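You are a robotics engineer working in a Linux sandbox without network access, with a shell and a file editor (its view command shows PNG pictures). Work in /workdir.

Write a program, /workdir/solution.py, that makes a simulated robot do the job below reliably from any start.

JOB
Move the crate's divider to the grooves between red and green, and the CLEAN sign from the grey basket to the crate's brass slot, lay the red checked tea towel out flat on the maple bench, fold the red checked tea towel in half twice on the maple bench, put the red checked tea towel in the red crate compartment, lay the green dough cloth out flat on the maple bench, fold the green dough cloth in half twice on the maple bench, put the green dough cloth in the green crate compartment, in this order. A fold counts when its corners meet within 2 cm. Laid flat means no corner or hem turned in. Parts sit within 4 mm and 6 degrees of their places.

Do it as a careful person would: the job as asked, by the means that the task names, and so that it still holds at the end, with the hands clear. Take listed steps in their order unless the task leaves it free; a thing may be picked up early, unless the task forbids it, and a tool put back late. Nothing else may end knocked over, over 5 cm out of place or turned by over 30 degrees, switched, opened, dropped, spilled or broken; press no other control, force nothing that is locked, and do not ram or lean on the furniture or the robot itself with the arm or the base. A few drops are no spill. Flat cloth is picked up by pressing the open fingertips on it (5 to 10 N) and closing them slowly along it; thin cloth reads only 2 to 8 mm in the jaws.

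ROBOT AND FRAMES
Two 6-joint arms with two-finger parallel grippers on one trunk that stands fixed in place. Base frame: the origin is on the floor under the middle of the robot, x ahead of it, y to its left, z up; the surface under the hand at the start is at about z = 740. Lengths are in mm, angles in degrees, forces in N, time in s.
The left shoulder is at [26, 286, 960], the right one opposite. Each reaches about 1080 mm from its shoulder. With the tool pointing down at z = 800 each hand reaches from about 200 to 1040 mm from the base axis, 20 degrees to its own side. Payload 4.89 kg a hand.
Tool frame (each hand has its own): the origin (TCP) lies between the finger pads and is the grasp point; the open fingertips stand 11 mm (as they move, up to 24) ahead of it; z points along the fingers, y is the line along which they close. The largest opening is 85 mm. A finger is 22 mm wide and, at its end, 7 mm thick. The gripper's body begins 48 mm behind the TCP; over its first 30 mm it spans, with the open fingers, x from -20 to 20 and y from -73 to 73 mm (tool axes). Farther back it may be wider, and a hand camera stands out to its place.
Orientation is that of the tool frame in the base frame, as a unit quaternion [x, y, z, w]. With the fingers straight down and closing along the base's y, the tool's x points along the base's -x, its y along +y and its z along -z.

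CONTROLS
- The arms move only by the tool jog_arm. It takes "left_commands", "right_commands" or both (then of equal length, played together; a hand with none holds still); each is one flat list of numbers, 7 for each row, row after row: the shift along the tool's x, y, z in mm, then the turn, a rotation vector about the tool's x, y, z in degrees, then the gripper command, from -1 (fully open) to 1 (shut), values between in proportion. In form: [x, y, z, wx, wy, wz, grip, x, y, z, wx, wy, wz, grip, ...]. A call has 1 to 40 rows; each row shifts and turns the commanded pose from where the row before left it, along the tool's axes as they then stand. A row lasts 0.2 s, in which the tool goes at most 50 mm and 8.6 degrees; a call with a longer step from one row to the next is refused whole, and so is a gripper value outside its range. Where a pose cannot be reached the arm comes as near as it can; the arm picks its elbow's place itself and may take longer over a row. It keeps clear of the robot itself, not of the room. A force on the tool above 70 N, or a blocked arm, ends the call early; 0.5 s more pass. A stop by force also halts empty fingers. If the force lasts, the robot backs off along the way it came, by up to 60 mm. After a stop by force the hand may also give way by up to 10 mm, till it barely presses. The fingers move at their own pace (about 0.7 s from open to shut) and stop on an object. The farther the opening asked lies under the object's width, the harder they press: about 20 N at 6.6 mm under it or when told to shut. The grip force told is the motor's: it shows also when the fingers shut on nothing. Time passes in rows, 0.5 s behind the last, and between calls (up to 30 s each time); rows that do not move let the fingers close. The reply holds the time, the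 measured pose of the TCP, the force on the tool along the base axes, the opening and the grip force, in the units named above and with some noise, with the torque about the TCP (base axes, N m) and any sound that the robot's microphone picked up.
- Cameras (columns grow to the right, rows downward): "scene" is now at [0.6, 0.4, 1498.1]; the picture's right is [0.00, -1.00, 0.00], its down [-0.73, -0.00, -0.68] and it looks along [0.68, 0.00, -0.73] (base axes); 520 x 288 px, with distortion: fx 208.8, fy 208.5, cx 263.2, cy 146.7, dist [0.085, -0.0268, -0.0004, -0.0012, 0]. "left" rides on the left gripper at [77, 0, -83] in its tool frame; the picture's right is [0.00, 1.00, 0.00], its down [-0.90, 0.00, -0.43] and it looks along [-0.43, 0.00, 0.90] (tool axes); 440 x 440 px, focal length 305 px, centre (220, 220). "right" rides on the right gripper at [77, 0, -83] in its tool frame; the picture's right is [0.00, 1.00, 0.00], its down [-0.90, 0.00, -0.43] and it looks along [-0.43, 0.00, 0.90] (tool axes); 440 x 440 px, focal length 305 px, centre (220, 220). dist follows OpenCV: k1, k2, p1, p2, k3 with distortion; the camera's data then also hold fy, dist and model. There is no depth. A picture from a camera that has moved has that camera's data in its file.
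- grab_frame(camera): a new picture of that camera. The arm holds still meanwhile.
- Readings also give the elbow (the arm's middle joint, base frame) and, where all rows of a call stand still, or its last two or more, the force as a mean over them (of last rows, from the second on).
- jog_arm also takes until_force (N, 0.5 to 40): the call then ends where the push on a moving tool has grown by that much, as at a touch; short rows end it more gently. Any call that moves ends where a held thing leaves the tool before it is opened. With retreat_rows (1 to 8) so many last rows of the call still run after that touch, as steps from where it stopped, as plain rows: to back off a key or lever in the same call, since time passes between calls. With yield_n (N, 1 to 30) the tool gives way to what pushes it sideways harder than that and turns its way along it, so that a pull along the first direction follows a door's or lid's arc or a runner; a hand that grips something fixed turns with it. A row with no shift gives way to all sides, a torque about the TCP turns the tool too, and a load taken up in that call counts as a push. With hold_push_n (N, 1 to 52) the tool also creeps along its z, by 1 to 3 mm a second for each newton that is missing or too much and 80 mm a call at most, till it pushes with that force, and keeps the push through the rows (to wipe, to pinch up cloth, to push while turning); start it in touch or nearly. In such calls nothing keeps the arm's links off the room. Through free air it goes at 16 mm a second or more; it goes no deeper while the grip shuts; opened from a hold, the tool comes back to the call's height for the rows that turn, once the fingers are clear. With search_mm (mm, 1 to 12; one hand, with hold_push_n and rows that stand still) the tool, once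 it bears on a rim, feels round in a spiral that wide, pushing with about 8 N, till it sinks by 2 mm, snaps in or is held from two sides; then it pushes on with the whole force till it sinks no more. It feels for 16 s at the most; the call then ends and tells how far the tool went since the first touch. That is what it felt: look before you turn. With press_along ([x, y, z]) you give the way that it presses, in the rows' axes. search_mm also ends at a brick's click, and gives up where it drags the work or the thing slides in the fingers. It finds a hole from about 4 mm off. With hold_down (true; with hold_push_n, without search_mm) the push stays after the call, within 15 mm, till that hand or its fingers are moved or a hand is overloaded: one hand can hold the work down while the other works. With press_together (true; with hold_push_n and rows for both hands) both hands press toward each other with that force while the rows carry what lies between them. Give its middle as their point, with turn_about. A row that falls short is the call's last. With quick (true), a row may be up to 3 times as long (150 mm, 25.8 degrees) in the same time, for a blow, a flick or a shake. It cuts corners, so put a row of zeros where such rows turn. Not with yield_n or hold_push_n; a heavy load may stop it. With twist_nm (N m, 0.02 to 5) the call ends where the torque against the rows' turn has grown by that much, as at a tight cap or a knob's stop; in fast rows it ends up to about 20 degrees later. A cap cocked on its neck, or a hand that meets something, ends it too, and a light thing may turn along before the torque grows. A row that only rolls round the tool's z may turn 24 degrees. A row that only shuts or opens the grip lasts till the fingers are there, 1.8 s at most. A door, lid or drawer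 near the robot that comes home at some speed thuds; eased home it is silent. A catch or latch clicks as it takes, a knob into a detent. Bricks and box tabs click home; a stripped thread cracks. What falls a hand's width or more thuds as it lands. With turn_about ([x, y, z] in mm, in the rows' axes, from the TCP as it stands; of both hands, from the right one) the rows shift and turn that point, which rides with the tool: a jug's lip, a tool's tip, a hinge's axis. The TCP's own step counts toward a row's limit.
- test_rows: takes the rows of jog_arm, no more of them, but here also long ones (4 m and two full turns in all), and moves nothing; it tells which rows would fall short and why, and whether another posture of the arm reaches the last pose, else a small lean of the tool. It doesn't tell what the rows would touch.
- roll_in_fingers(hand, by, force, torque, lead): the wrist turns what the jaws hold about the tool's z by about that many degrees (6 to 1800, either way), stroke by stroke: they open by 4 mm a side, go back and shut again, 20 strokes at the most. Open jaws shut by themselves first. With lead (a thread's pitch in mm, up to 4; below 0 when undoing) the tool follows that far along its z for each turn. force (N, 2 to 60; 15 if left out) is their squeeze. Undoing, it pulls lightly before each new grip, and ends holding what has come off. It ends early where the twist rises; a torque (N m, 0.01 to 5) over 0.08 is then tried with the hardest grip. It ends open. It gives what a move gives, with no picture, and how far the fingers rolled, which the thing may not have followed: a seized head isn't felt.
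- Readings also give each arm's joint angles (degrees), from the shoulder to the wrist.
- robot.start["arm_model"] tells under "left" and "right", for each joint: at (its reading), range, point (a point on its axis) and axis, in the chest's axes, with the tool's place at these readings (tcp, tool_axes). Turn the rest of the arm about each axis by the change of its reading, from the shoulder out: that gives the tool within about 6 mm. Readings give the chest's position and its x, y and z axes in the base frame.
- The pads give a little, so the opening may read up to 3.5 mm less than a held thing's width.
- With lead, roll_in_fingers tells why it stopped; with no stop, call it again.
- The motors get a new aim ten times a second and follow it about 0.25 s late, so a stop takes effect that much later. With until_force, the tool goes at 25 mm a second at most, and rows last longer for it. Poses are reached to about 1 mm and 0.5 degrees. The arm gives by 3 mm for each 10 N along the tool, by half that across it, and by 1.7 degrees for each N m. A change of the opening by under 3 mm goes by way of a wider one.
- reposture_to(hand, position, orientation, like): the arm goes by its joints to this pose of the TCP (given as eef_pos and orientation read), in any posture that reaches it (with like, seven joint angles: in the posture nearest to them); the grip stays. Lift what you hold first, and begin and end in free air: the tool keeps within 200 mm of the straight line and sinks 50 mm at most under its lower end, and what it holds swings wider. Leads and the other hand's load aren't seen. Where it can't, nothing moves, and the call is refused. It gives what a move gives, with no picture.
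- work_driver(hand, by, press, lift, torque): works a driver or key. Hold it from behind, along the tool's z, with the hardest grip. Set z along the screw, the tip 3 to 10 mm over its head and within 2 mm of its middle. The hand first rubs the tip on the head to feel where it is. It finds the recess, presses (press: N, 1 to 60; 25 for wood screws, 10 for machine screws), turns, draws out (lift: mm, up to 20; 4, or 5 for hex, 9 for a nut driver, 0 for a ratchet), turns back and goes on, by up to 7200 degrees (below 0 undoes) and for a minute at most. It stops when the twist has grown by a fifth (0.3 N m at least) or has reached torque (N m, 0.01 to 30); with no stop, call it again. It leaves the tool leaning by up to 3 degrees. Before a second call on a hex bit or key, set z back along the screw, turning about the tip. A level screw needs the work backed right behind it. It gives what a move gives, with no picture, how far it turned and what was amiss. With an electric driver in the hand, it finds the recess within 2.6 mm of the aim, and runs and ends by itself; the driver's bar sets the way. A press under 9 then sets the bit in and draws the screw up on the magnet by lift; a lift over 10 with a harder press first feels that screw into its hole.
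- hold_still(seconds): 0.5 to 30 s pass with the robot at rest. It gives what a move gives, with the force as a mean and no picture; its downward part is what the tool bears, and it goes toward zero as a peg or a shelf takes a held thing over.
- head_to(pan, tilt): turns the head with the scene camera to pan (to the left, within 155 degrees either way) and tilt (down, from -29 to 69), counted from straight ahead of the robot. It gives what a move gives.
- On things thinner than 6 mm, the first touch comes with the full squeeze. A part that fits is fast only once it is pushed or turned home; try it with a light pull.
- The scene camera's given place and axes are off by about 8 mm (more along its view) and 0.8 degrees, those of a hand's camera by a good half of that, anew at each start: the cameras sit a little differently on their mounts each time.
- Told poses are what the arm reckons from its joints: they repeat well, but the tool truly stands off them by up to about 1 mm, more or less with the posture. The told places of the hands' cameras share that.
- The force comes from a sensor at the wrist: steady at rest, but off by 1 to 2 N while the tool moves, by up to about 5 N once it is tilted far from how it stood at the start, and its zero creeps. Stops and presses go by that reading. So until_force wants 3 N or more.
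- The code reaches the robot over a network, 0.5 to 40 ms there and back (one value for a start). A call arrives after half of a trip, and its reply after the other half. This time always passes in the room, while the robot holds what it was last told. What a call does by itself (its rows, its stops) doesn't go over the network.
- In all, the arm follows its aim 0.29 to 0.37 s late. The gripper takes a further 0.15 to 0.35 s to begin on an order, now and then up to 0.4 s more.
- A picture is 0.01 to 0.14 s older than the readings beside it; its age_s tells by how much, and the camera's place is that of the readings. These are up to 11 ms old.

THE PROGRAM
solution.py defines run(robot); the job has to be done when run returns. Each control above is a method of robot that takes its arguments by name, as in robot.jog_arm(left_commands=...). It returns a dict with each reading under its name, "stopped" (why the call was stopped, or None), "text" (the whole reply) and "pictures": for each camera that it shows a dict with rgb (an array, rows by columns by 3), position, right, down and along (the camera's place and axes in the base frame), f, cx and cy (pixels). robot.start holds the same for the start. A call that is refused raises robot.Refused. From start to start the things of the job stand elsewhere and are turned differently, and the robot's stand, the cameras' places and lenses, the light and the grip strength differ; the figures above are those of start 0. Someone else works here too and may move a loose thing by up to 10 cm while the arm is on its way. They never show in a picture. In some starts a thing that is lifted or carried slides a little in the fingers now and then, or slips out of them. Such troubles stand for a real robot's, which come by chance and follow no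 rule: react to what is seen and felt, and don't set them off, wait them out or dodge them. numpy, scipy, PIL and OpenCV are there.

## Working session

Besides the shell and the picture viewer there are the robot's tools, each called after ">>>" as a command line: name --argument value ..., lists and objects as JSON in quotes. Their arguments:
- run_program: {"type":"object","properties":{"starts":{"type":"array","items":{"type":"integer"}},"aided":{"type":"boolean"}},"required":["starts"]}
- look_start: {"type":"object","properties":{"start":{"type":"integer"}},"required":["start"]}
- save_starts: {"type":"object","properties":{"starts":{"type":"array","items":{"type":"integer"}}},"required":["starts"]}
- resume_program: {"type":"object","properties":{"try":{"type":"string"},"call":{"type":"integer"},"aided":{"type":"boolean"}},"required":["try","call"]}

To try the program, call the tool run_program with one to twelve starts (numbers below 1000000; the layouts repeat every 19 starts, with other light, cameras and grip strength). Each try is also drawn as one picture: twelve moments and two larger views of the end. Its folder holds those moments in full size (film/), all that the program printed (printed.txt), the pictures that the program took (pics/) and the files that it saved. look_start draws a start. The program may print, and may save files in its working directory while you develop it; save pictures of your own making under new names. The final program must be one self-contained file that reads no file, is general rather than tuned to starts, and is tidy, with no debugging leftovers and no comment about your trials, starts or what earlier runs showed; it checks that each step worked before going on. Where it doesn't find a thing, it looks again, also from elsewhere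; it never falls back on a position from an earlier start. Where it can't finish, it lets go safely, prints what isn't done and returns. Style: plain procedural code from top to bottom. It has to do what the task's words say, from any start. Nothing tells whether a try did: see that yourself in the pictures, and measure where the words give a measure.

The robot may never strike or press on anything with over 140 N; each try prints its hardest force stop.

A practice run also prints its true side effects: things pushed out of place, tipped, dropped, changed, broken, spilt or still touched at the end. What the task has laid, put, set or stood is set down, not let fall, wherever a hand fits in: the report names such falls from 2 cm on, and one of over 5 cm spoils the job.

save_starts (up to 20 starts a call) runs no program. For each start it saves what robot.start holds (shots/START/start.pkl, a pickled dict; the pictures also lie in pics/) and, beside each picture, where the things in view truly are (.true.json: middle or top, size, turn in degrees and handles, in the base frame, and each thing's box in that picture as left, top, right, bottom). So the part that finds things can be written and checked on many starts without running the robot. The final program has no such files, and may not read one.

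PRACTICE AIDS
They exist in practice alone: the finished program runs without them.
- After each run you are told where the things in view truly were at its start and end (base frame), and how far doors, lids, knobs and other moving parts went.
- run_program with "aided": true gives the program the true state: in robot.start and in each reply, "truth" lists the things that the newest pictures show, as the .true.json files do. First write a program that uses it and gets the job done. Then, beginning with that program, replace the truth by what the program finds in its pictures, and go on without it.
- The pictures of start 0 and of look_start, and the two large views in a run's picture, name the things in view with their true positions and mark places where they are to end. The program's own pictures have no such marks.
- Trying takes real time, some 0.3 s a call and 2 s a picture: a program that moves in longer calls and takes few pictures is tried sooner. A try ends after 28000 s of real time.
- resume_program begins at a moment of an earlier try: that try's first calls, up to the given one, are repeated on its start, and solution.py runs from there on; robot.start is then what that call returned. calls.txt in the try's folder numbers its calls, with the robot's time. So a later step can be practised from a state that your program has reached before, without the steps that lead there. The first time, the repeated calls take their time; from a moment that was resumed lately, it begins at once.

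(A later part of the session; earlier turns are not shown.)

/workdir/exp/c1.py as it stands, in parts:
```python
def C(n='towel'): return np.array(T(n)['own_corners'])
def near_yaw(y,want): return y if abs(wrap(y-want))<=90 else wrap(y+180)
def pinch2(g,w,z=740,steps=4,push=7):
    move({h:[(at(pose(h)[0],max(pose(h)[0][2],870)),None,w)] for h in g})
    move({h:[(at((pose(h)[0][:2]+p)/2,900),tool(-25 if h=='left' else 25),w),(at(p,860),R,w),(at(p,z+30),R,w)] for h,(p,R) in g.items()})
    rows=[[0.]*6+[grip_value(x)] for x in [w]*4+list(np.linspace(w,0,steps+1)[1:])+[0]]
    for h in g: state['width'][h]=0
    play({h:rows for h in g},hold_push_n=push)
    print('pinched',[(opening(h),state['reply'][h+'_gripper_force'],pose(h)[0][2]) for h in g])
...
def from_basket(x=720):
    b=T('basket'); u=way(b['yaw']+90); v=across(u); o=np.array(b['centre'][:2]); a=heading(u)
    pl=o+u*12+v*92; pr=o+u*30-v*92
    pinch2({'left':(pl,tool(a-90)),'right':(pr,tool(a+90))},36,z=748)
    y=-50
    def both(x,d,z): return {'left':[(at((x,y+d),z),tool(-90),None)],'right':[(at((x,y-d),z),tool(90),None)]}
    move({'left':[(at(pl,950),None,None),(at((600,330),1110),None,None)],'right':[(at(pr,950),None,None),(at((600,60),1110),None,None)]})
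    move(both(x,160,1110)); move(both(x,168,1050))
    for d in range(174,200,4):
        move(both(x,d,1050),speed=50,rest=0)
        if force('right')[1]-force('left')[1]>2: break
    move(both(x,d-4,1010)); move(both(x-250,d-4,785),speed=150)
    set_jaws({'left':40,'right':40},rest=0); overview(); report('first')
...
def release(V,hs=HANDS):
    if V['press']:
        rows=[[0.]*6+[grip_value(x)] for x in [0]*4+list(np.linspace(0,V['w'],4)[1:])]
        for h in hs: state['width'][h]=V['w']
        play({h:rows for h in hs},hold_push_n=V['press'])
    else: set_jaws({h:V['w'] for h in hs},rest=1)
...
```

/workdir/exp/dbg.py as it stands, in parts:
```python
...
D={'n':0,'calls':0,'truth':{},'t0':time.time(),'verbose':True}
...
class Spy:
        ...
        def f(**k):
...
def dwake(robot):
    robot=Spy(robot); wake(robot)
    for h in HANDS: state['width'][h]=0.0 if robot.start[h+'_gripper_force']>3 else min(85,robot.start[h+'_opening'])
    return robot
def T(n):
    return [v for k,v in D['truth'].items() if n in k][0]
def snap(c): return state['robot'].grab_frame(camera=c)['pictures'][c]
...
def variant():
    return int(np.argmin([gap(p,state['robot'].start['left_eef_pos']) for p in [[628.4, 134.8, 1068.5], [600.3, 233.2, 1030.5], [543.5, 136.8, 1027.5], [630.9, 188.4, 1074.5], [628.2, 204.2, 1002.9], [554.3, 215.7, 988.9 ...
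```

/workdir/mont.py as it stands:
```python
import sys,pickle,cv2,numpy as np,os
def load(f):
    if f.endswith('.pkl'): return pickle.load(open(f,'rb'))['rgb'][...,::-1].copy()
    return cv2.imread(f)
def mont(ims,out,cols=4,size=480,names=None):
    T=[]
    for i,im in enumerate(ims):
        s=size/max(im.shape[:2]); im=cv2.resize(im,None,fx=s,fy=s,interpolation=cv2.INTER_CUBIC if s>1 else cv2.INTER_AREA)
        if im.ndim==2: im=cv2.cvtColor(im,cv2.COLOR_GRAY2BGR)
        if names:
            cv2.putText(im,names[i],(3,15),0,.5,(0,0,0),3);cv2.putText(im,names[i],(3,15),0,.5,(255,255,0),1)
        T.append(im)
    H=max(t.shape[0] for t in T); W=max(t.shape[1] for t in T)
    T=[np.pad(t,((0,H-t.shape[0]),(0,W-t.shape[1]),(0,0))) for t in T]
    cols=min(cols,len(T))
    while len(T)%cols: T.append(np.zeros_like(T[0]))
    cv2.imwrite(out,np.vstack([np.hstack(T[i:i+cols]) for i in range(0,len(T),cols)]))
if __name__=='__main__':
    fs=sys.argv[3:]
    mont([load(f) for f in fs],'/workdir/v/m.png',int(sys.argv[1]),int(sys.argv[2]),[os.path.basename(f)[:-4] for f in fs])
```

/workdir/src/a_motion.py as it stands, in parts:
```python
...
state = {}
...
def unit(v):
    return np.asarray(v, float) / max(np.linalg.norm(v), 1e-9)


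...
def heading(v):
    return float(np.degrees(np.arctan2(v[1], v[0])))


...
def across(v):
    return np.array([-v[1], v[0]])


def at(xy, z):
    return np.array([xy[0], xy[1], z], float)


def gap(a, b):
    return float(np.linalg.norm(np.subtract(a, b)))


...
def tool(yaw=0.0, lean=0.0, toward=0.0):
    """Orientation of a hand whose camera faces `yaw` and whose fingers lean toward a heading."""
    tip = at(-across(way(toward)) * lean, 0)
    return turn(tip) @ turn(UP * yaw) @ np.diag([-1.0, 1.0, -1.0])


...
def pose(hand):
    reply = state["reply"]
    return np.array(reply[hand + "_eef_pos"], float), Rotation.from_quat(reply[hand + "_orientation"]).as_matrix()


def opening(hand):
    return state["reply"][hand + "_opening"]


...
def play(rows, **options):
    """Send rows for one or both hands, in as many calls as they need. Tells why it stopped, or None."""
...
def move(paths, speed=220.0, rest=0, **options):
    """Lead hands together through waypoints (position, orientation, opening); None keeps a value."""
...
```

>>> run_program --starts '[0,19,38,57,76,95,114,133]' --aided true

```text
start 0: the program ran to its end; ended at 102 s after 48 calls; force stops 2, the hardest at 70 N; side effects: none; picture: runs/007_start0/film.png
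truly, at the start (base frame, mm): linen crate middle [734.0, -473.0, 765.0], turned 109.0 degrees; crate divider middle [576.0, -529.0, 779.0], turned 109.0 degrees; clean sign middle [436.0, 289.0, 781.0], turned -86.0 degrees; red checked tea towel middle [717.0, 308.0, 759.0], its own corners [[808.0, 422.0, 746.0], [613.0, 412.0, 768.0], [653.0, 195.0, 747.0], [811.0, 207.0, 749.0]], 32% lying open; maple bench top [810.0, -10.0, 740.0], turned 90.0 degrees; red crate compartment top [641.0, -506.0, 746.0], turned 109.0 degrees; green dough cloth middle [545.0, 298.0, 758.0], its own corners [[617.0, 385.0, 767.0], [445.0, 386.0, 753.0], [459.0, 193.0, 745.0], [645.0, 208.0, 745.0]], 45% lying open; green crate compartment top [827.0, -440.0, 746.0], turned 109.0 degrees; grey wash basket middle [629.0, 302.0, 767.0], turned -86.0 degrees
truly, at the end (base frame, mm): linen crate middle [734.0, -473.0, 765.0], turned 109.0 degrees; clean sign middle [436.0, 291.0, 781.0], turned -86.0 degrees; red checked tea towel middle [568.0, 26.0, 750.0], its own corners [[789.0, 73.0, 743.0], [586.0, 157.0, 743.0], [441.0, -158.0, 744.0], [641.0, 50.0, 741.0]], 38% lying open; maple bench top [810.0, -10.0, 740.0], turned 90.0 degrees; green dough cloth middle [551.0, 295.0, 757.0], its own corners [[649.0, 393.0, 745.0], [442.0, 399.0, 769.0], [458.0, 193.0, 745.0], [662.0, 207.0, 745.0]], 55% lying open; grey wash basket middle [629.0, 303.0, 767.0], turned -86.0 degrees
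float64(765.8)), (4.8, 2.4, np.float64(768.6))]
== pinch t=46 real=173 open 0.75 top 773.0 [[706, 131, 740], [430, 142, 744], [431, -249, 743], [615, -194, 741]] sides [276, 391, 192, 338] diag 469 384
== hang t=49 real=189 open 0.29 top 1075.0 [[472, 109, 1061], [414, 89, 817], [429, -173, 745], [604, 52, 743]] sides [252, 272, 285, 349] diag 426 207
== laid t=53 real=207 open 0.37 top 778.0 [[772, 111, 743], [576, 156, 743], [445, -163, 745], [634, 51, 741]] sides [201, 345, 286, 150] diag 427 120
== flat t=61 real=223 open 0.38 top 777.0 [[781, 103, 753], [576, 156, 743], [445, -163, 745], [634, 51, 741]] sides [212, 345, 286, 156] diag 429 120
  #30 jog 21r 3s t=65 l [656.5, 177.2, 890.0] F[-0.2, 0.2, -0.8] o26.4 g0.0 r [589.7, 101.0, 890.1] F[0.2, -0.2, -0.7] o25.6 g0.1 stopped in row 11 (left hand): the arm was blocked (arm near the other ['stops so far']
pinched [(0.0, 16.0, np.float64(866.1)), (0.0, 16.3, np.float64(864.0))]
  #32 jog 25r 1s t=70 l [657.1, 176.1, 865.6] F[-0.5, -0.2, -0.5] o0.0 g15.7 r [589.7, 101.1, 864.1] F[0.0, -0.3, -0.2] o0.0 g16.5 stopped in row 2 (left hand): the arm was blocked (arm near the other  ['stops so far']
== fold1 held t=70 real=233 open 0.38 top 777.0 [[781, 103, 753], [576, 156, 743], [445, -163, 745], [634, 51, 741]] sides [212, 345, 286, 156] diag 429 120
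  #37 jog 7r 1s t=76 l [617.9, 214.1, 914.2] F[-0.7, 0.4, 0.2] o25.6 g0.0 r [580.6, 84.6, 937.1] F[-0.1, 0.3, -0.4] o71.2 g2.7 stopped in row 4 (right hand): the force on the tool passed its limit  ['stops so far']
== fold1 t=76 real=241 open 0.38 top 777.0 [[781, 103, 753], [576, 156, 743], [445, -163, 745], [634, 51, 741]] sides [212, 345, 286, 156] diag 429 120
pinched [(0.0, 15.4, np.float64(769.4)), (6.8, 3.7, np.float64(767.5))]
  #42 jog 12r 4s t=91 l [613.9, 243.3, 782.6] F[2.0, 1.2, -2.8] o0.0 g15.3 r [680.2, 79.5, 779.5] F[2.1, 0.1, -2.4] o0.0 g14.3 stopped in row 3 (right hand): the held thing left the tool; the comma ['stops so far']
== fold2 held t=91 real=283 open 0.38 top 775.0 [[790, 71, 743], [585, 157, 743], [441, -158, 744], [641, 50, 741]] sides [222, 346, 289, 150] diag 417 121
  #43 jog 7r 22s t=97 l [615.8, 242.4, 770.1] F[-0.5, 1.0, -0.6] o12.0 g1.1 r [679.8, 81.3, 768.4] F[0.0, 0.0, 1.4] o16.8 g0.1 stopped in row 6 (left hand): the force on the tool passed its limit a ['stops so far']
== fold2 t=102 real=313 open 0.38 top 775.0 [[789, 73, 743], [586, 157, 743], [441, -158, 744], [641, 50, 741]] sides [220, 347, 289, 150] diag 418 120

start 19: the program ran to its end; ended at 107 s after 52 calls; force stops 0; side effects: none; picture: runs/007_start19/film.png
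truly, at the start (base frame, mm): linen crate middle [734.0, -473.0, 765.0], turned 109.0 degrees; crate divider middle [576.0, -529.0, 779.0], turned 109.0 degrees; clean sign middle [436.0, 289.0, 781.0], turned -86.0 degrees; red checked tea towel middle [717.0, 308.0, 759.0], its own corners [[808.0, 422.0, 746.0], [613.0, 412.0, 768.0], [653.0, 195.0, 747.0], [811.0, 207.0, 749.0]], 32% lying open; maple bench top [810.0, -10.0, 740.0], turned 90.0 degrees; red crate compartment top [641.0, -506.0, 746.0], turned 109.0 degrees; green dough cloth middle [545.0, 298.0, 758.0], its own corners [[617.0, 385.0, 767.0], [445.0, 386.0, 753.0], [459.0, 193.0, 745.0], [645.0, 208.0, 745.0]], 45% lying open; green crate compartment top [827.0, -440.0, 746.0], turned 109.0 degrees; grey wash basket middle [629.0, 302.0, 767.0], turned -86.0 degrees
truly, at the end (base frame, mm): linen crate middle [734.0, -473.0, 765.0], turned 109.0 degrees; clean sign middle [436.0, 289.0, 781.0], turned -86.0 degrees; red checked tea towel middle [651.0, -133.0, 744.0], its own corners [[822.0, -203.0, 746.0], [624.0, -1.0, 741.0], [508.0, -273.0, 748.0], [799.0, -230.0, 742.0]], 53% lying open; maple bench top [810.0, -10.0, 740.0], turned 90.0 degrees; green dough cloth middle [591.0, -141.0, 755.0], its own corners [[435.0, -230.0, 741.0], [665.0, -87.0, 755.0], [617.0, 21.0, 741.0], [677.0, -160.0, 772.0]], 38% lying open; grey wash basket middle [629.0, 302.0, 767.0], turned -86.0 degrees
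{'ang': 0, 'w': 30, 'side': 14, 'perp': 6, 'press': 0}
pinched [(1.2, 14.1, np.float64(769.8)), (4.5, 17.0, np.float64(771.7))]
== first t=36 real=161 open 0.39 top 797.0 [[694, -28, 741], [674, -241, 742], [472, -247, 741], [648, -342, 743]] sides [214, 202, 200, 317] diag 312 104
pinched [(2.0, 17.0, np.float64(765.1)), (1.5, 26.6, np.float64(765.8))]
== pinch t=45 real=177 open 0.38 top 794.0 [[690, -25, 741], [674, -241, 742], [466, -251, 741], [650, -340, 741]] sides [217, 208, 204, 318] diag 318 102
== hang t=48 real=191 open 0.2 top 1073.0 [[479, 99, 1061], [429, 95, 818], [421, -254, 796], [493, -195, 1047]] sides [248, 350, 268, 295] diag 445 375
== laid t=52 real=206 open 0.66 top 778.0 [[779, 99, 745], [542, 100, 741], [501, -257, 748], [784, -207, 742]] sides [237, 359, 287, 306] diag 452 391
== flat t=58 real=216 open 0.66 top 776.0 [[801, 82, 758], [542, 100, 741], [501, -257, 748], [784, -212, 742]] sides [260, 359, 287, 295] diag 453 395
pinched [(3.5, 8.6, np.float64(765.7)), (2.5, 24.3, np.float64(767.4))]
== fold1 held t=76 real=266 open 0.47 top 825.0 [[789, -162, 805], [616, 0, 741], [508, -266, 748], [784, -212, 742]] sides [245, 287, 281, 81] diag 305 270
== fold1 t=83 real=276 open 0.49 top 775.0 [[804, -196, 742], [616, 0, 741], [507, -266, 750], [785, -219, 742]] sides [272, 288, 282, 30] diag 305 277
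pinched [(0.0, 9.7, np.float64(763.6)), (0.0, 6.9, np.float64(767.0))]
== fold2 held t=101 real=310 open 0.53 top 770.0 [[822, -203, 746], [622, -2, 741], [508, -273, 748], [799, -230, 742]] sides [284, 294, 294, 36] diag 322 289
== fold2 t=107 real=323 open 0.53 top 769.0 [[822, -203, 746], [624, -1, 741], [508, -273, 748], [799, -230, 742]] sides [283, 296, 294, 36] diag 322 288

start 38: the program ran to its end; ended at 97 s after 48 calls; force stops 0; side effects: none; picture: runs/007_start38/film.png
truly, at the start (base frame, mm): linen crate middle [734.0, -473.0, 765.0], turned 109.0 degrees; crate divider middle [576.0, -529.0, 779.0], turned 109.0 degrees; clean sign middle [436.0, 289.0, 781.0], turned -86.0 degrees; red checked tea towel middle [717.0, 308.0, 759.0], its own corners [[808.0, 422.0, 746.0], [613.0, 412.0, 768.0], [653.0, 195.0, 747.0], [811.0, 207.0, 749.0]], 32% lying open; maple bench top [810.0, -10.0, 740.0], turned 90.0 degrees; red crate compartment top [641.0, -506.0, 746.0], turned 109.0 degrees; green dough cloth middle [545.0, 298.0, 758.0], its own corners [[617.0, 385.0, 767.0], [445.0, 386.0, 753.0], [459.0, 193.0, 745.0], [645.0, 208.0, 745.0]], 45% lying open; grey wash basket middle [629.0, 302.0, 767.0], turned -86.0 degrees
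truly, at the end (base frame, mm): linen crate middle [734.0, -473.0, 765.0], turned 109.0 degrees; crate divider middle [576.0, -529.0, 779.0], turned 109.0 degrees; clean sign middle [435.0, 292.0, 781.0], turned -85.0 degrees; red checked tea towel middle [564.0, 64.0, 752.0], its own corners [[766.0, 152.0, 748.0], [534.0, 181.0, 745.0], [457.0, -116.0, 743.0], [662.0, 85.0, 753.0]], 41% lying open; maple bench top [810.0, -10.0, 740.0], turned 90.0 degrees; green dough cloth middle [635.0, 123.0, 752.0], its own corners [[471.0, 123.0, 744.0], [731.0, 134.0, 741.0], [666.0, 223.0, 760.0], [712.0, 72.0, 758.0]], 34% lying open; grey wash basket middle [627.0, 308.0, 767.0], turned -85.0 degrees
{'ang': 90, 'w': 26, 'side': 17, 'perp': 10, 'press': 3}
pinched [(2.8, 7.7, np.float64(770.6)), (4.0, 21.5, np.float64(769.9))]
== first t=35 real=166 open 0.8 top 776.0 [[716, 130, 744], [486, 147, 741], [464, -240, 741], [665, -283, 742]] sides [231, 388, 206, 416] diag 448 466
pinched [(5.2, 3.5, np.float64(768.2)), (0.0, 17.6, np.float64(764.7))]
== pinch t=49 real=210 open 0.78 top 770.0 [[710, 122, 742], [494, 145, 741], [420, -245, 743], [666, -271, 741]] sides [217, 397, 247, 395] diag 468 450
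== hang t=52 real=222 open 0.41 top 1075.0 [[479, 133, 1050], [459, 229, 845], [446, -122, 745], [642, 88, 760]] sides [227, 365, 288, 336] diag 399 246
== laid t=56 real=241 open 0.4 top 779.0 [[774, 139, 741], [534, 181, 743], [457, -116, 743], [664, 87, 754]] sides [244, 307, 290, 122] diag 407 161
== flat t=64 real=261 open 0.4 top 776.0 [[772, 154, 744], [534, 180, 743], [457, -116, 743], [664, 87, 754]] sides [239, 306, 290, 127] diag 415 160
  #30 jog 18r 3s t=69 l [650.5, 208.1, 890.9] F[1.0, 0.2, 0.2] o26.4 g0.0 r [571.8, 125.8, 892.5] F[0.4, -0.6, -0.2] o26.4 g0.0 stopped in row 10 (left hand): the arm was blocked (arm near the other ['left hand out of reach, approached as far as the a', 'right hand out of reach, approached as far as the ', 'stops so far']
pinched [(0.0, 17.3, np.float64(868.6)), (0.0, 18.0, np.float64(867.1))]
== fold1 held t=74 real=270 open 0.4 top 776.0 [[772, 154, 744], [534, 180, 743], [457, -116, 743], [664, 87, 754]] sides [239, 306, 290, 127] diag 415 160
== fold1 t=80 real=277 open 0.4 top 776.0 [[772, 154, 744], [534, 180, 743], [457, -116, 743], [664, 87, 754]] sides [239, 306, 290, 127] diag 415 160
pinched [(0.0, 12.3, np.float64(768.4)), (2.8, 22.1, np.float64(766.9))]
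  #42 jog 17r 5s t=91 l [635.0, 287.8, 774.9] F[0.2, 0.1, 0.4] o0.0 g13.5 r [697.5, 129.6, 773.0] F[0.5, 0.1, -0.1] o2.8 g21.6 stopped in row 3 (left hand): the held thing left the tool; the comman ['stops so far']
== fold2 held t=91 real=308 open 0.4 top 776.0 [[762, 159, 747], [535, 180, 744], [457, -116, 743], [661, 87, 751]] sides [228, 306, 288, 124] diag 411 157
== fold2 t=97 real=330 open 0.41 top 774.0 [[766, 152, 748], [534, 181, 745], [457, -116, 743], [662, 85, 753]] sides [234, 307, 287, 124] diag 409 160

start 57: the program ran to its end; ended at 100 s after 52 calls; force stops 0; side effects: none; picture: runs/007_start57/film.png
truly, at the start (base frame, mm): linen crate middle [734.0, -473.0, 765.0], turned 109.0 degrees; crate divider middle [576.0, -529.0, 779.0], turned 109.0 degrees; clean sign middle [436.0, 289.0, 781.0], turned -86.0 degrees; red checked tea towel middle [717.0, 308.0, 759.0], its own corners [[808.0, 422.0, 746.0], [613.0, 412.0, 768.0], [653.0, 195.0, 747.0], [811.0, 207.0, 749.0]], 32% lying open; maple bench top [810.0, -10.0, 740.0], turned 90.0 degrees; red crate compartment top [641.0, -506.0, 746.0], turned 109.0 degrees; green dough cloth middle [545.0, 298.0, 758.0], its own corners [[617.0, 385.0, 767.0], [445.0, 386.0, 753.0], [459.0, 193.0, 745.0], [645.0, 208.0, 745.0]], 45% lying open; green crate compartment top [827.0, -440.0, 746.0], turned 109.0 degrees; grey wash basket middle [629.0, 302.0, 767.0], turned -86.0 degrees
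truly, at the end (base frame, mm): linen crate middle [734.0, -473.0, 765.0], turned 109.0 degrees; crate divider middle [576.0, -529.0, 779.0], turned 109.0 degrees; clean sign middle [436.0, 289.0, 781.0], turned -86.0 degrees; red checked tea towel middle [627.0, -184.0, 755.0], its own corners [[563.0, -234.0, 741.0], [469.0, -182.0, 742.0], [502.0, -165.0, 762.0], [672.0, -179.0, 746.0]], 25% lying open; maple bench top [810.0, -10.0, 740.0], turned 90.0 degrees; red crate compartment top [641.0, -506.0, 746.0], turned 109.0 degrees; green dough cloth middle [549.0, 294.0, 758.0], its own corners [[673.0, 331.0, 745.0], [445.0, 387.0, 753.0], [460.0, 193.0, 745.0], [658.0, 204.0, 745.0]], 50% lying open; green crate compartment top [827.0, -440.0, 746.0], turned 109.0 degrees; grey wash basket middle [629.0, 302.0, 767.0], turned -86.0 degrees
{'ang': 90, 'w': 30, 'side': 6, 'perp': 10, 'press': 0}
pinched [(0.0, 8.1, np.float64(770.1)), (1.9, 19.9, np.float64(770.8))]
== first t=39 real=175 open 0.46 top 782.0 [[804, -74, 741], [606, -125, 742], [481, -249, 741], [607, -289, 741]] sides [204, 176, 132, 292] diag 367 164
pinched [(0.0, 11.7, np.float64(765.5)), (3.5, 6.8, np.float64(767.6))]
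== pinch t=54 real=217 open 0.44 top 800.0 [[798, -77, 740], [612, -118, 743], [481, -249, 741], [605, -293, 741]] sides [190, 185, 132, 290] diag 361 175
== hang t=57 real=231 open 0.14 top 1077.0 [[526, -243, 773], [426, -192, 741], [405, -220, 895], [474, -212, 971]] sides [117, 158, 103, 207] diag 173 236
== laid t=62 real=248 open 0.25 top 796.0 [[579, -238, 741], [483, -184, 742], [582, -194, 785], [696, -180, 743]] sides [110, 108, 122, 131] diag 62 213
== flat t=68 real=262 open 0.26 top 794.0 [[580, -238, 741], [483, -183, 742], [583, -196, 784], [697, -180, 744]] sides [112, 109, 122, 131] diag 60 214
pinched [(0.0, 29.5, np.float64(863.1)), (0.0, 30.0, np.float64(865.5))]
== fold1 held t=77 real=272 open 0.26 top 794.0 [[580, -238, 741], [483, -183, 742], [583, -196, 784], [697, -180, 744]] sides [112, 109, 122, 131] diag 60 214
== fold1 t=82 real=278 open 0.26 top 794.0 [[580, -238, 741], [483, -183, 742], [583, -196, 784], [697, -180, 744]] sides [112, 109, 122, 131] diag 60 214
pinched [(0.0, 30.1, np.float64(763.9)), (2.4, 36.7, np.float64(768.0))]
== fold2 held t=94 real=311 open 0.24 top 801.0 [[562, -234, 741], [470, -175, 742], [507, -161, 764], [673, -179, 746]] sides [109, 45, 168, 124] diag 94 203
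== fold2 t=100 real=324 open 0.25 top 799.0 [[563, -234, 741], [469, -182, 742], [502, -165, 762], [672, -179, 746]] sides [107, 42, 171, 122] diag 94 203

start 76: the program ran to its end; ended at 86 s after 48 calls; force stops 0; side effects: none; picture: runs/007_start76/film.png
truly, at the start (base frame, mm): linen crate middle [734.0, -473.0, 765.0], turned 109.0 degrees; crate divider middle [576.0, -529.0, 779.0], turned 109.0 degrees; clean sign middle [436.0, 289.0, 781.0], turned -86.0 degrees; red checked tea towel middle [717.0, 308.0, 759.0], its own corners [[808.0, 422.0, 746.0], [613.0, 412.0, 768.0], [653.0, 195.0, 747.0], [811.0, 207.0, 749.0]], 32% lying open; maple bench top [810.0, -10.0, 740.0], turned 90.0 degrees; red crate compartment top [641.0, -506.0, 746.0], turned 109.0 degrees; green dough cloth middle [545.0, 298.0, 758.0], its own corners [[617.0, 385.0, 767.0], [445.0, 386.0, 753.0], [459.0, 193.0, 745.0], [645.0, 208.0, 745.0]], 45% lying open; green crate compartment top [827.0, -440.0, 746.0], turned 109.0 degrees; grey wash basket middle [629.0, 302.0, 767.0], turned -86.0 degrees
truly, at the end (base frame, mm): linen crate middle [734.0, -473.0, 765.0], turned 109.0 degrees; crate divider middle [576.0, -529.0, 779.0], turned 109.0 degrees; clean sign middle [436.0, 289.0, 781.0], turned -86.0 degrees; red checked tea towel middle [584.0, -188.0, 752.0], its own corners [[649.0, -199.0, 741.0], [505.0, -18.0, 741.0], [521.0, -305.0, 747.0], [781.0, -237.0, 751.0]], 44% lying open; maple bench top [810.0, -10.0, 740.0], turned 90.0 degrees; red crate compartment top [641.0, -506.0, 746.0], turned 109.0 degrees; green dough cloth middle [617.0, 118.0, 752.0], its own corners [[456.0, 90.0, 745.0], [707.0, 176.0, 743.0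], [634.0, 169.0, 827.0], [642.0, 44.0, 741.0]], 37% lying open; green crate compartment top [827.0, -440.0, 746.0], turned 109.0 degrees; grey wash basket middle [629.0, 302.0, 767.0], turned -86.0 degrees
{'ang': 45, 'w': 30, 'side': 9, 'perp': 9, 'press': 0}
pinched [(3.0, 13.2, np.float64(770.1)), (3.0, 21.5, np.float64(770.8))]
== first t=31 real=153 open 0.82 top 772.0 [[719, 139, 741], [486, 154, 741], [458, -244, 744], [675, -274, 743]] sides [233, 399, 219, 415] diag 463 468
pinched [(0.0, 13.2, np.float64(766.9)), (1.9, 22.0, np.float64(765.3))]
== pinch t=39 real=168 open 0.84 top 773.0 [[728, 141, 741], [495, 155, 741], [449, -246, 744], [668, -261, 747]] sides [233, 404, 220, 406] diag 477 451
== hang t=42 real=181 open 0.32 top 1071.0 [[635, -202, 741], [505, -8, 741], [462, -331, 797], [471, -257, 1067]] sides [234, 331, 280, 369] diag 223 412
== laid t=46 real=195 open 0.44 top 793.0 [[647, -199, 741], [504, -17, 741], [516, -305, 748], [772, -257, 752]] sides [231, 288, 260, 138] diag 169 360
== flat t=52 real=206 open 0.44 top 792.0 [[646, -199, 741], [504, -17, 741], [516, -306, 748], [786, -256, 751]] sides [231, 289, 275, 151] diag 169 370
pinched [(0.0, 17.9, np.float64(868.4)), (0.0, 17.6, np.float64(872.0))]
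== fold1 held t=61 real=213 open 0.44 top 792.0 [[646, -199, 741], [504, -17, 741], [516, -306, 748], [786, -256, 751]] sides [231, 289, 275, 151] diag 169 370
  #34 jog 1r 1s t=63 l [593.2, -15.0, 868.0] F[0.1, 0.0, -0.3] o30.0 g0.0 r [562.1, -89.3, 871.5] F[0.2, -0.1, 0.3] o30.0 g0.1 stopped in row 1 (left hand): the arm was blocked (hand on the other a ['stops so far']
== fold1 t=66 real=219 open 0.44 top 792.0 [[646, -199, 741], [504, -17, 741], [516, -306, 748], [786, -256, 751]] sides [231, 289, 275, 151] diag 169 370
pinched [(0.0, 9.4, np.float64(763.6)), (5.9, 2.3, np.float64(766.4))]
  #42 jog 13r 4s t=80 l [761.1, -37.1, 772.8] F[1.0, 0.2, -2.6] o0.0 g10.0 r [705.2, -215.0, 776.6] F[1.1, -0.3, -1.0] o1.9 g22.3 stopped in row 3 (left hand): the held thing left the tool; the comman ['stops so far']
== fold2 held t=80 real=249 open 0.44 top 792.0 [[649, -199, 741], [505, -18, 741], [521, -304, 748], [780, -235, 751]] sides [231, 287, 268, 136] diag 166 350
== fold2 t=86 real=259 open 0.44 top 792.0 [[649, -199, 741], [505, -18, 741], [521, -305, 747], [781, -237, 751]] sides [231, 288, 269, 138] diag 166 352

start 95: the program ran to its end; ended at 96 s after 49 calls; force stops 0; side effects: none; picture: runs/007_start95/film.png
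truly, at the start (base frame, mm): linen crate middle [734.0, -473.0, 765.0], turned 109.0 degrees; crate divider middle [576.0, -529.0, 779.0], turned 109.0 degrees; clean sign middle [436.0, 290.0, 781.0], turned -86.0 degrees; red checked tea towel middle [717.0, 308.0, 759.0], its own corners [[808.0, 423.0, 746.0], [613.0, 412.0, 768.0], [653.0, 195.0, 747.0], [811.0, 207.0, 749.0]], 32% lying open; maple bench top [810.0, -10.0, 740.0], turned 90.0 degrees; red crate compartment top [641.0, -506.0, 746.0], turned 109.0 degrees; green dough cloth middle [545.0, 298.0, 758.0], its own corners [[617.0, 385.0, 767.0], [445.0, 386.0, 753.0], [459.0, 193.0, 745.0], [645.0, 208.0, 745.0]], 45% lying open; green crate compartment top [828.0, -440.0, 746.0], turned 109.0 degrees; grey wash basket middle [629.0, 302.0, 767.0], turned -86.0 degrees
truly, at the end (base frame, mm): linen crate middle [734.0, -473.0, 765.0], turned 109.0 degrees; crate divider middle [576.0, -529.0, 779.0], turned 109.0 degrees; clean sign middle [436.0, 290.0, 781.0], turned -86.0 degrees; red checked tea towel middle [591.0, -208.0, 747.0], its own corners [[711.0, -236.0, 741.0], [509.0, -26.0, 744.0], [534.0, -286.0, 741.0], [759.0, -242.0, 741.0]], 40% lying open; maple bench top [810.0, -10.0, 740.0], turned 90.0 degrees; red crate compartment top [641.0, -506.0, 746.0], turned 109.0 degrees; green dough cloth middle [549.0, 296.0, 758.0], its own corners [[654.0, 375.0, 745.0], [445.0, 386.0, 753.0], [459.0, 192.0, 745.0], [660.0, 207.0, 745.0]], 50% lying open; green crate compartment top [828.0, -440.0, 746.0], turned 109.0 degrees; grey wash basket middle [629.0, 302.0, 767.0], turned -86.0 degrees
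{'ang': 45, 'w': 26, 'side': 19, 'perp': 19, 'press': 3}
pinched [(1.9, 31.9, np.float64(770.5)), (6.8, 4.1, np.float64(770.4))]
== first t=36 real=132 open 0.86 top 776.0 [[708, 138, 741], [420, 155, 744], [484, -218, 741], [664, -281, 743]] sides [289, 378, 191, 421] diag 421 500
pinched [(0.0, 28.3, np.float64(765.5)), (1.9, 41.6, np.float64(764.9))]
== pinch t=44 real=162 open 0.86 top 777.0 [[696, 128, 741], [426, 155, 744], [484, -220, 741], [657, -271, 741]] sides [271, 379, 180, 401] diag 407 485
== hang t=47 real=178 open 0.39 top 1072.0 [[674, -226, 741], [469, -22, 744], [467, -341, 839], [479, -258, 1049]] sides [289, 333, 226, 366] diag 256 386
== laid t=51 real=200 open 0.4 top 777.0 [[711, -237, 741], [509, -26, 744], [534, -286, 741], [761, -254, 741]] sides [292, 261, 229, 53] diag 184 340
== flat t=58 real=215 open 0.4 top 774.0 [[711, -237, 741], [509, -26, 744], [534, -286, 741], [765, -256, 741]] sides [292, 261, 233, 57] diag 184 344
pinched [(0.0, 33.7, np.float64(872.6)), (0.0, 33.2, np.float64(869.0))]
== fold1 held t=67 real=224 open 0.4 top 774.0 [[711, -237, 741], [509, -26, 744], [534, -286, 741], [765, -256, 741]] sides [292, 261, 233, 57] diag 184 344
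== fold1 t=74 real=233 open 0.4 top 774.0 [[711, -237, 741], [509, -26, 744], [534, -286, 741], [765, -256, 741]] sides [292, 261, 233, 57] diag 184 344
pinched [(0.0, 34.2, np.float64(764.0)), (8.4, 10.0, np.float64(765.8))]
  #43 jog 13r 4s t=89 l [776.1, -60.8, 797.1] F[1.1, 1.2, -2.1] o0.0 g33.6 r [711.2, -216.9, 798.3] F[0.6, -1.0, -2.0] o0.0 g32.5 stopped in row 4 (right hand): the held thing left the tool; the comma 
== fold2 held t=89 real=274 open 0.4 top 772.0 [[711, -236, 741], [509, -26, 744], [534, -286, 741], [759, -242, 741]] sides [291, 261, 229, 48] diag 184 330
== fold2 t=96 real=286 open 0.4 top 772.0 [[711, -236, 741], [509, -26, 744], [534, -286, 741], [759, -242, 741]] sides [291, 261, 229, 48] diag 184 330

start 114: the program ran to its end; ended at 110 s after 52 calls; force stops 0; side effects: none; picture: runs/007_start114/film.png
truly, at the start (base frame, mm): linen crate middle [734.0, -473.0, 765.0], turned 109.0 degrees; crate divider middle [576.0, -529.0, 779.0], turned 109.0 degrees; clean sign middle [436.0, 290.0, 781.0], turned -86.0 degrees; red checked tea towel middle [717.0, 308.0, 759.0], its own corners [[808.0, 423.0, 746.0], [613.0, 412.0, 768.0], [653.0, 195.0, 747.0], [811.0, 207.0, 749.0]], 32% lying open; maple bench top [810.0, -10.0, 740.0], turned 90.0 degrees; red crate compartment top [641.0, -506.0, 746.0], turned 109.0 degrees; green dough cloth middle [545.0, 298.0, 758.0], its own corners [[617.0, 385.0, 767.0], [445.0, 386.0, 753.0], [459.0, 193.0, 745.0], [645.0, 208.0, 745.0]], 45% lying open; green crate compartment top [828.0, -440.0, 746.0], turned 109.0 degrees; grey wash basket middle [629.0, 302.0, 767.0], turned -86.0 degrees
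truly, at the end (base frame, mm): linen crate middle [734.0, -473.0, 765.0], turned 109.0 degrees; crate divider middle [576.0, -529.0, 779.0], turned 109.0 degrees; clean sign middle [436.0, 290.0, 781.0], turned -86.0 degrees; red checked tea towel middle [537.0, -226.0, 754.0], its own corners [[642.0, -102.0, 746.0], [615.0, -223.0, 742.0], [383.0, -249.0, 743.0], [585.0, -317.0, 742.0]], 26% lying open; maple bench top [810.0, -10.0, 740.0], turned 90.0 degrees; red crate compartment top [641.0, -506.0, 746.0], turned 109.0 degrees; green dough cloth middle [546.0, 292.0, 758.0], its own corners [[671.0, 311.0, 745.0], [445.0, 386.0, 753.0], [460.0, 193.0, 745.0], [602.0, 189.0, 770.0]], 47% lying open; green crate compartment top [828.0, -440.0, 746.0], turned 109.0 degrees; grey wash basket middle [629.0, 302.0, 767.0], turned -86.0 degrees
{'ang': -45, 'w': 24, 'side': 16, 'perp': 16, 'press': 0}
pinched [(0.0, 2.0, np.float64(769.5)), (2.8, 13.9, np.float64(770.8))]
== first t=42 real=193 open 0.35 top 809.0 [[725, -10, 741], [655, -219, 741], [462, -254, 743], [612, -310, 743]] sides [220, 196, 160, 321] diag 359 101
pinched [(0.0, 24.1, np.float64(764.5)), (0.0, 28.7, np.float64(765.6))]
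== pinch t=53 real=213 open 0.36 top 808.0 [[724, -6, 741], [656, -212, 741], [462, -253, 743], [613, -309, 741]] sides [217, 198, 161, 323] diag 360 106
== hang t=57 real=217 open 0.36 top 808.0 [[719, -3, 741], [656, -212, 741], [462, -253, 743], [608, -309, 742]] sides [218, 198, 156, 326] diag 359 108
== laid t=61 real=223 open 0.36 top 808.0 [[719, -3, 741], [656, -212, 741], [462, -253, 743], [608, -309, 742]] sides [218, 198, 156, 326] diag 359 108
== flat t=68 real=232 open 0.36 top 808.0 [[719, -3, 741], [656, -212, 741], [462, -253, 743], [608, -309, 742]] sides [218, 198, 156, 326] diag 359 108
pinched [(2.1, 36.1, np.float64(764.7)), (1.8, 35.0, np.float64(770.1))]
== fold1 held t=80 real=266 open 0.22 top 844.0 [[649, -185, 840], [618, -225, 741], [403, -256, 744], [590, -319, 742]] sides [111, 217, 197, 176] diag 273 98
== fold1 t=86 real=277 open 0.27 top 807.0 [[666, -99, 741], [619, -224, 741], [402, -255, 744], [590, -319, 742]] sides [134, 219, 199, 233] diag 307 99
pinched [(0.0, 28.7, np.float64(763.2)), (7.7, 12.1, np.float64(769.1))]
== fold2 held t=103 real=332 open 0.25 top 789.0 [[633, -114, 745], [616, -223, 742], [387, -249, 744], [586, -316, 742]] sides [110, 230, 210, 207] diag 281 98
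== fold2 t=110 real=345 open 0.26 top 793.0 [[642, -102, 746], [615, -223, 742], [383, -249, 743], [585, -317, 742]] sides [124, 233, 213, 222] diag 298 99

start 133: the program ran to its end; ended at 92 s after 52 calls; force stops 0; side effects: none; picture: runs/007_start133/film.png
truly, at the start (base frame, mm): linen crate middle [734.0, -473.0, 765.0], turned 109.0 degrees; crate divider middle [576.0, -529.0, 779.0], turned 109.0 degrees; clean sign middle [436.0, 289.0, 781.0], turned -86.0 degrees; red checked tea towel middle [717.0, 308.0, 759.0], its own corners [[808.0, 422.0, 746.0], [613.0, 412.0, 768.0], [653.0, 195.0, 747.0], [811.0, 207.0, 749.0]], 32% lying open; maple bench top [810.0, -10.0, 740.0], turned 90.0 degrees; red crate compartment top [641.0, -506.0, 746.0], turned 109.0 degrees; green dough cloth middle [545.0, 298.0, 758.0], its own corners [[617.0, 385.0, 767.0], [445.0, 386.0, 753.0], [459.0, 193.0, 745.0], [645.0, 208.0, 745.0]], 45% lying open; green crate compartment top [827.0, -440.0, 746.0], turned 109.0 degrees; grey wash basket middle [629.0, 302.0, 767.0], turned -86.0 degrees
truly, at the end (base frame, mm): linen crate middle [734.0, -473.0, 765.0], turned 109.0 degrees; clean sign middle [431.0, 293.0, 781.0], turned -87.0 degrees; red checked tea towel middle [566.0, -55.0, 746.0], its own corners [[733.0, 134.0, 741.0], [499.0, 163.0, 741.0], [427.0, -199.0, 747.0], [683.0, -270.0, 743.0]], 84% lying open; maple bench top [810.0, -10.0, 740.0], turned 90.0 degrees; green dough cloth middle [629.0, 111.0, 750.0], its own corners [[454.0, 127.0, 746.0], [720.0, 121.0, 741.0], [701.0, 166.0, 820.0], [690.0, 20.0, 741.0]], 35% lying open; grey wash basket middle [624.0, 302.0, 767.0], turned -87.0 degrees
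{'ang': 0, 'w': 18, 'side': 14, 'perp': 13, 'press': 0}
pinched [(2.4, 38.3, np.float64(770.6)), (1.9, 30.3, np.float64(771.3))]
== first t=34 real=157 open 0.81 top 767.0 [[720, 137, 750], [465, 164, 741], [427, -199, 747], [677, -272, 743]] sides [257, 365, 260, 411] diag 446 485
pinched [(0.0, 31.7, np.float64(767.5)), (0.0, 31.3, np.float64(765.9))]
== pinch t=44 real=185 open 0.83 top 767.0 [[728, 134, 741], [495, 163, 741], [427, -199, 747], [678, -271, 743]] sides [235, 368, 261, 408] diag 449 471
== hang t=47 real=195 open 0.83 top 766.0 [[726, 136, 741], [494, 163, 741], [427, -199, 747], [681, -271, 743]] sides [234, 368, 264, 409] diag 449 473
== laid t=51 real=202 open 0.83 top 766.0 [[726, 136, 741], [494, 163, 741], [427, -199, 747], [681, -271, 743]] sides [234, 368, 264, 409] diag 449 473
== flat t=57 real=209 open 0.83 top 766.0 [[726, 136, 741], [494, 163, 741], [427, -199, 747], [681, -271, 743]] sides [234, 368, 264, 409] diag 449 473
  #34 jog 13r 2s t=61 l [636.0, 185.6, 888.4] F[0.6, -0.5, -0.4] o18.1 g0.2 r [545.3, 76.8, 889.2] F[0.3, -0.4, 0.2] o18.1 g0.1 stopped in row 9 (left hand): the arm was blocked (arm near the other  ['left hand out of reach, approached as far as the a', 'right hand out of reach, approached as far as the ', 'stops so far']
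pinched [(0.0, 31.3, np.float64(850.7)), (0.0, 31.2, np.float64(845.6))]
== fold1 held t=67 real=218 open 0.83 top 766.0 [[726, 136, 741], [494, 163, 741], [427, -199, 747], [681, -271, 743]] sides [234, 368, 264, 409] diag 449 473
== fold1 t=72 real=224 open 0.83 top 766.0 [[726, 136, 741], [494, 163, 741], [427, -199, 747], [681, -271, 743]] sides [234, 368, 264, 409] diag 449 473
  #45 jog 9r 12s t=81 l [729.7, 121.6, 767.3] F[-0.6, 0.1, 1.1] o4.9 g0.2 r [693.0, -51.6, 766.1] F[-0.6, -0.4, 2.3] o4.3 g0.4 stopped in row 7 (right hand): the held thing left the tool; the comma ['stops so far']
pinched [(4.9, 0.2, np.float64(767.3)), (4.3, 0.4, np.float64(766.1))]
== fold2 held t=85 real=250 open 0.83 top 766.0 [[733, 134, 741], [499, 163, 741], [427, -199, 748], [683, -270, 743]] sides [236, 369, 266, 407] diag 452 470
== fold2 t=92 real=265 open 0.84 top 766.0 [[733, 134, 741], [499, 163, 741], [427, -199, 747], [683, -270, 743]] sides [236, 369, 266, 407] diag 452 470
```

```bash
cd /workdir; fs=""; for s in 0 19 38 57 76 95 114 133; do fs="$fs $(ls runs/007_start$s/p*.pkl | sed -n 3p)"; done; python3 mont.py 4 440 $fs
```

```text
(no output)
```

View /workdir/v/m.png

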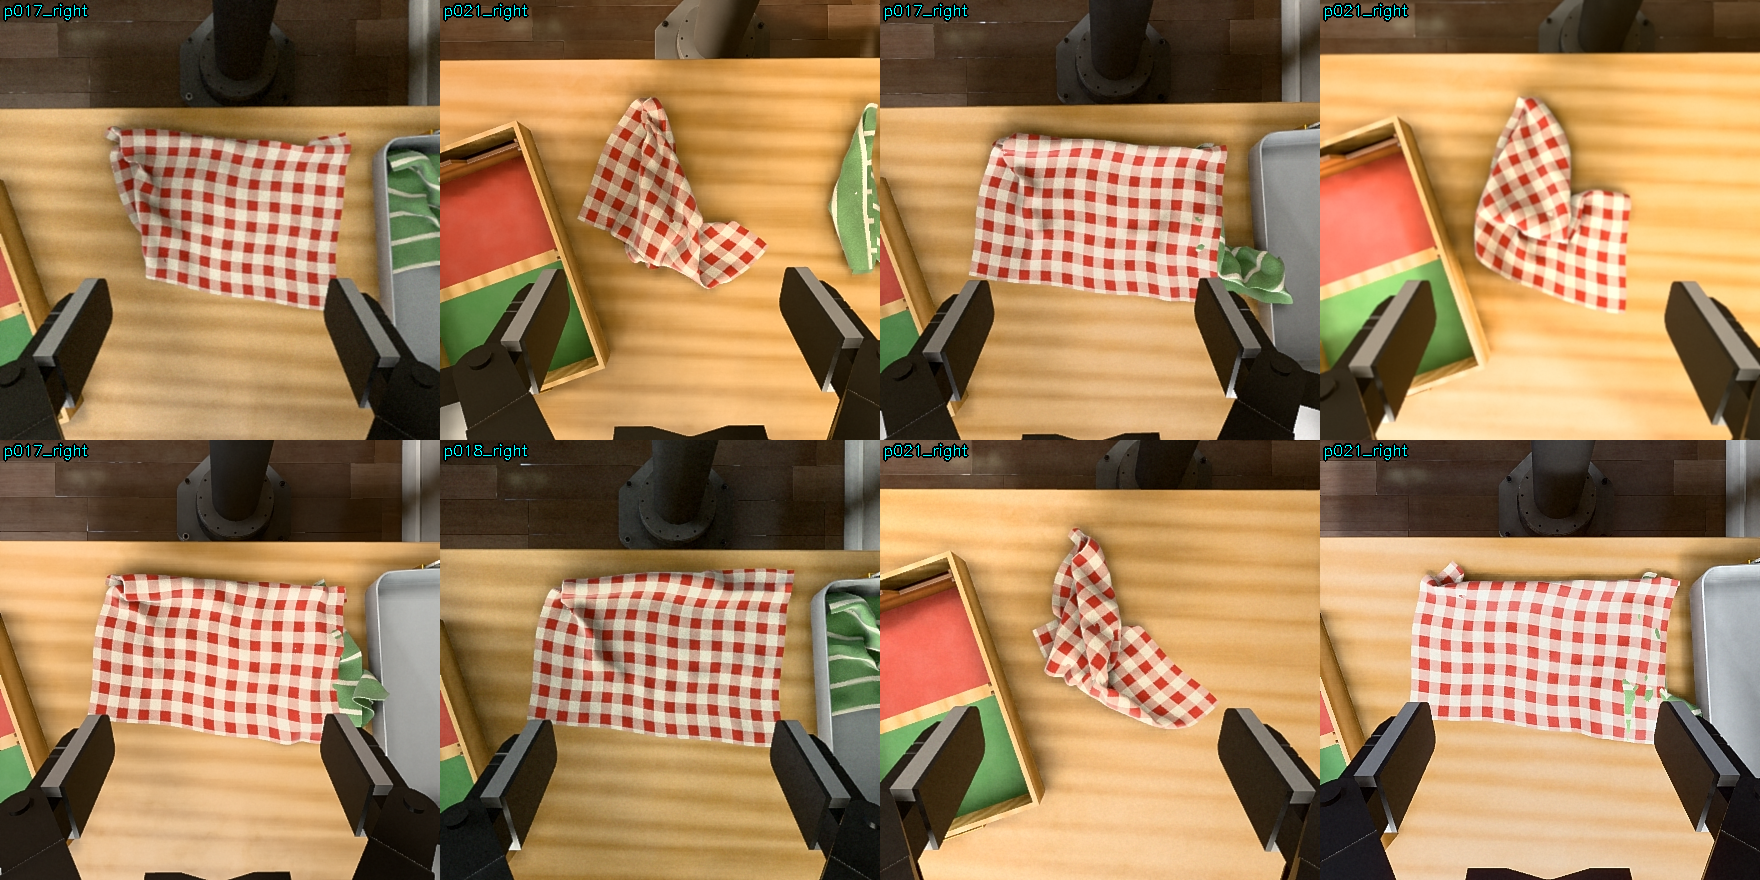

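```bash
cd /workdir; cat >> exp/dbg.py <<'EOF'
import builtins, json
def print(*a,**k):
    with open('log.txt','a') as f: builtins.print(*a,file=f)
def rec(**k):
    with open('rec.jsonl','a') as f: f.write(json.dumps(k,default=lambda x:np.asarray(x).tolist())+'\n')
EOF
python3 - <<'EOF'
s=open('/workdir/exp/c1.py').read()
s=s.replace("+[0]]\n    for h in g","+[0,0,0]]\n    for h in g")
s=s.replace("pl=o+u*12+v*92; pr=o+u*30-v*92","pl=o+u*40+v*90; pr=o+u*40-v*90").replace("},36,z=748)","},42,z=748,steps=8)")
s=s.replace("def pinch2(g,w,z=740,steps=4,push=7):","def pinch2(g,w,z=740,steps=4,push=7,near=False):")
s=s.replace("    move({h:[(at(pose(h)[0],max(pose(h)[0][2],870)),None,w)] for h in g})\n    move({h:[(at((pose","    if near: move({h:[(at(p,815),R,w),(at(p,z+30),R,w)] for h,(p,R) in g.items()})\n    else: move({h:[(at(pose(h)[0],max(pose(h)[0][2],870)),None,w),(at((pose")
open('/workdir/exp/c1.py','w').write(s)
EOF
cat > exp/e6.py <<'EOF'
def run(robot):
    robot=dwake(robot); rng=np.random.default_rng(variant())
    from_basket(700)
    move({'left':[(at((650,150),900),tool(0),None)],'right':[(at((650,-250),900),tool(0),None)]})
    IDX={'left':0,'right':3}
    for k in range(8):
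        c=C(); 
        if not 380<gap(c[0],c[3]) or c[[0,3],2].max()>760: break
        e=unit((c[0]-c[3])[:2]); inw=across(e)
        w=int(rng.choice([28,36,44,54])); steps=int(rng.choice([3,8])); push=int(rng.choice([4,7,10])); press=int(rng.choice([0,2]))
        g={};P={}
        for h,s in (('left',-e),('right',e)):
            ang=int(rng.choice([0,0,45,90])); off=float(rng.choice([-6,3,9])); lat=float(rng.choice([9,16]))
            d=inw*np.cos(np.radians(ang))+s*np.sin(np.radians(ang))
            if ang==90 and h=='left': ang=0; d=inw
            p=c[IDX[h],:2]+d*(w/2+off+(6 if ang==45 else 0))+(0 if ang==45 else lat*(s if ang==0 else inw))
            g[h]=(p,tool(near_yaw(heading(d)+90,heading(s)*(0.6 if ang!=45 else .3))))
            P[h]=dict(ang=ang,off=off,lat=lat,d=d,p=p)
        pinch2(g,w,steps=steps,push=push,near=True); snap('left'); snap('right'); n=D['calls']; c1=C(); o1={h:opening(h) for h in g}; z1={h:pose(h)[0][2] for h in g}
        st=move({h:[(at(g[h][0]-inw*3,815),None,None)] for h in g},speed=80); snap('left'); snap('right'); c2=C(); o2={h:opening(h) for h in g}; gf={h:state['reply'][h+'_gripper_force'] for h in g}
        move({h:[(at(g[h][0]-inw*14,768),None,None)] for h in g},speed=80)
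        release(dict(press=press,w=w))
        move({h:[(at(pose(h)[0],830),None,None)] for h in g},speed=120); snap('left'); snap('right'); c3=C(); n3=D['calls']
        q={h:unit(-inw+s*.5) for h,s in (('left',e),('right',-e))}
        move({h:[(at(c3[IDX[h],:2]-q[h]*12,800),None,0),(at(c3[IDX[h],:2]-q[h]*12,769),None,0)] for h in g})
        play({h:[[0]*6+[1]]*4+[[*(pose(h)[1].T@at(q[h]*4,0)),0,0,0,1]]*4 for h in g},hold_push_n=2)
        move({h:[(at(pose(h)[0],830),None,40)] for h in g},speed=120); snap('left'); snap('right'); c4=C()
        for h in g: rec(k=k,h=h,w=w,steps=steps,push=push,press=press,**P[h],o1=o1[h],o2=o2[h],z1=z1[h],gf=gf[h],c=[x[IDX[h]] for x in (c,c1,c2,c3,c4)],L=[gap(x[0],x[3]) for x in (c,c3,c4)],n=n,n3=n3,n4=D['calls'],st=st)
EOF
cat src/a_motion.py exp/dbg.py exp/c1.py exp/e6.py > solution.py
```

```text
(no output)
```

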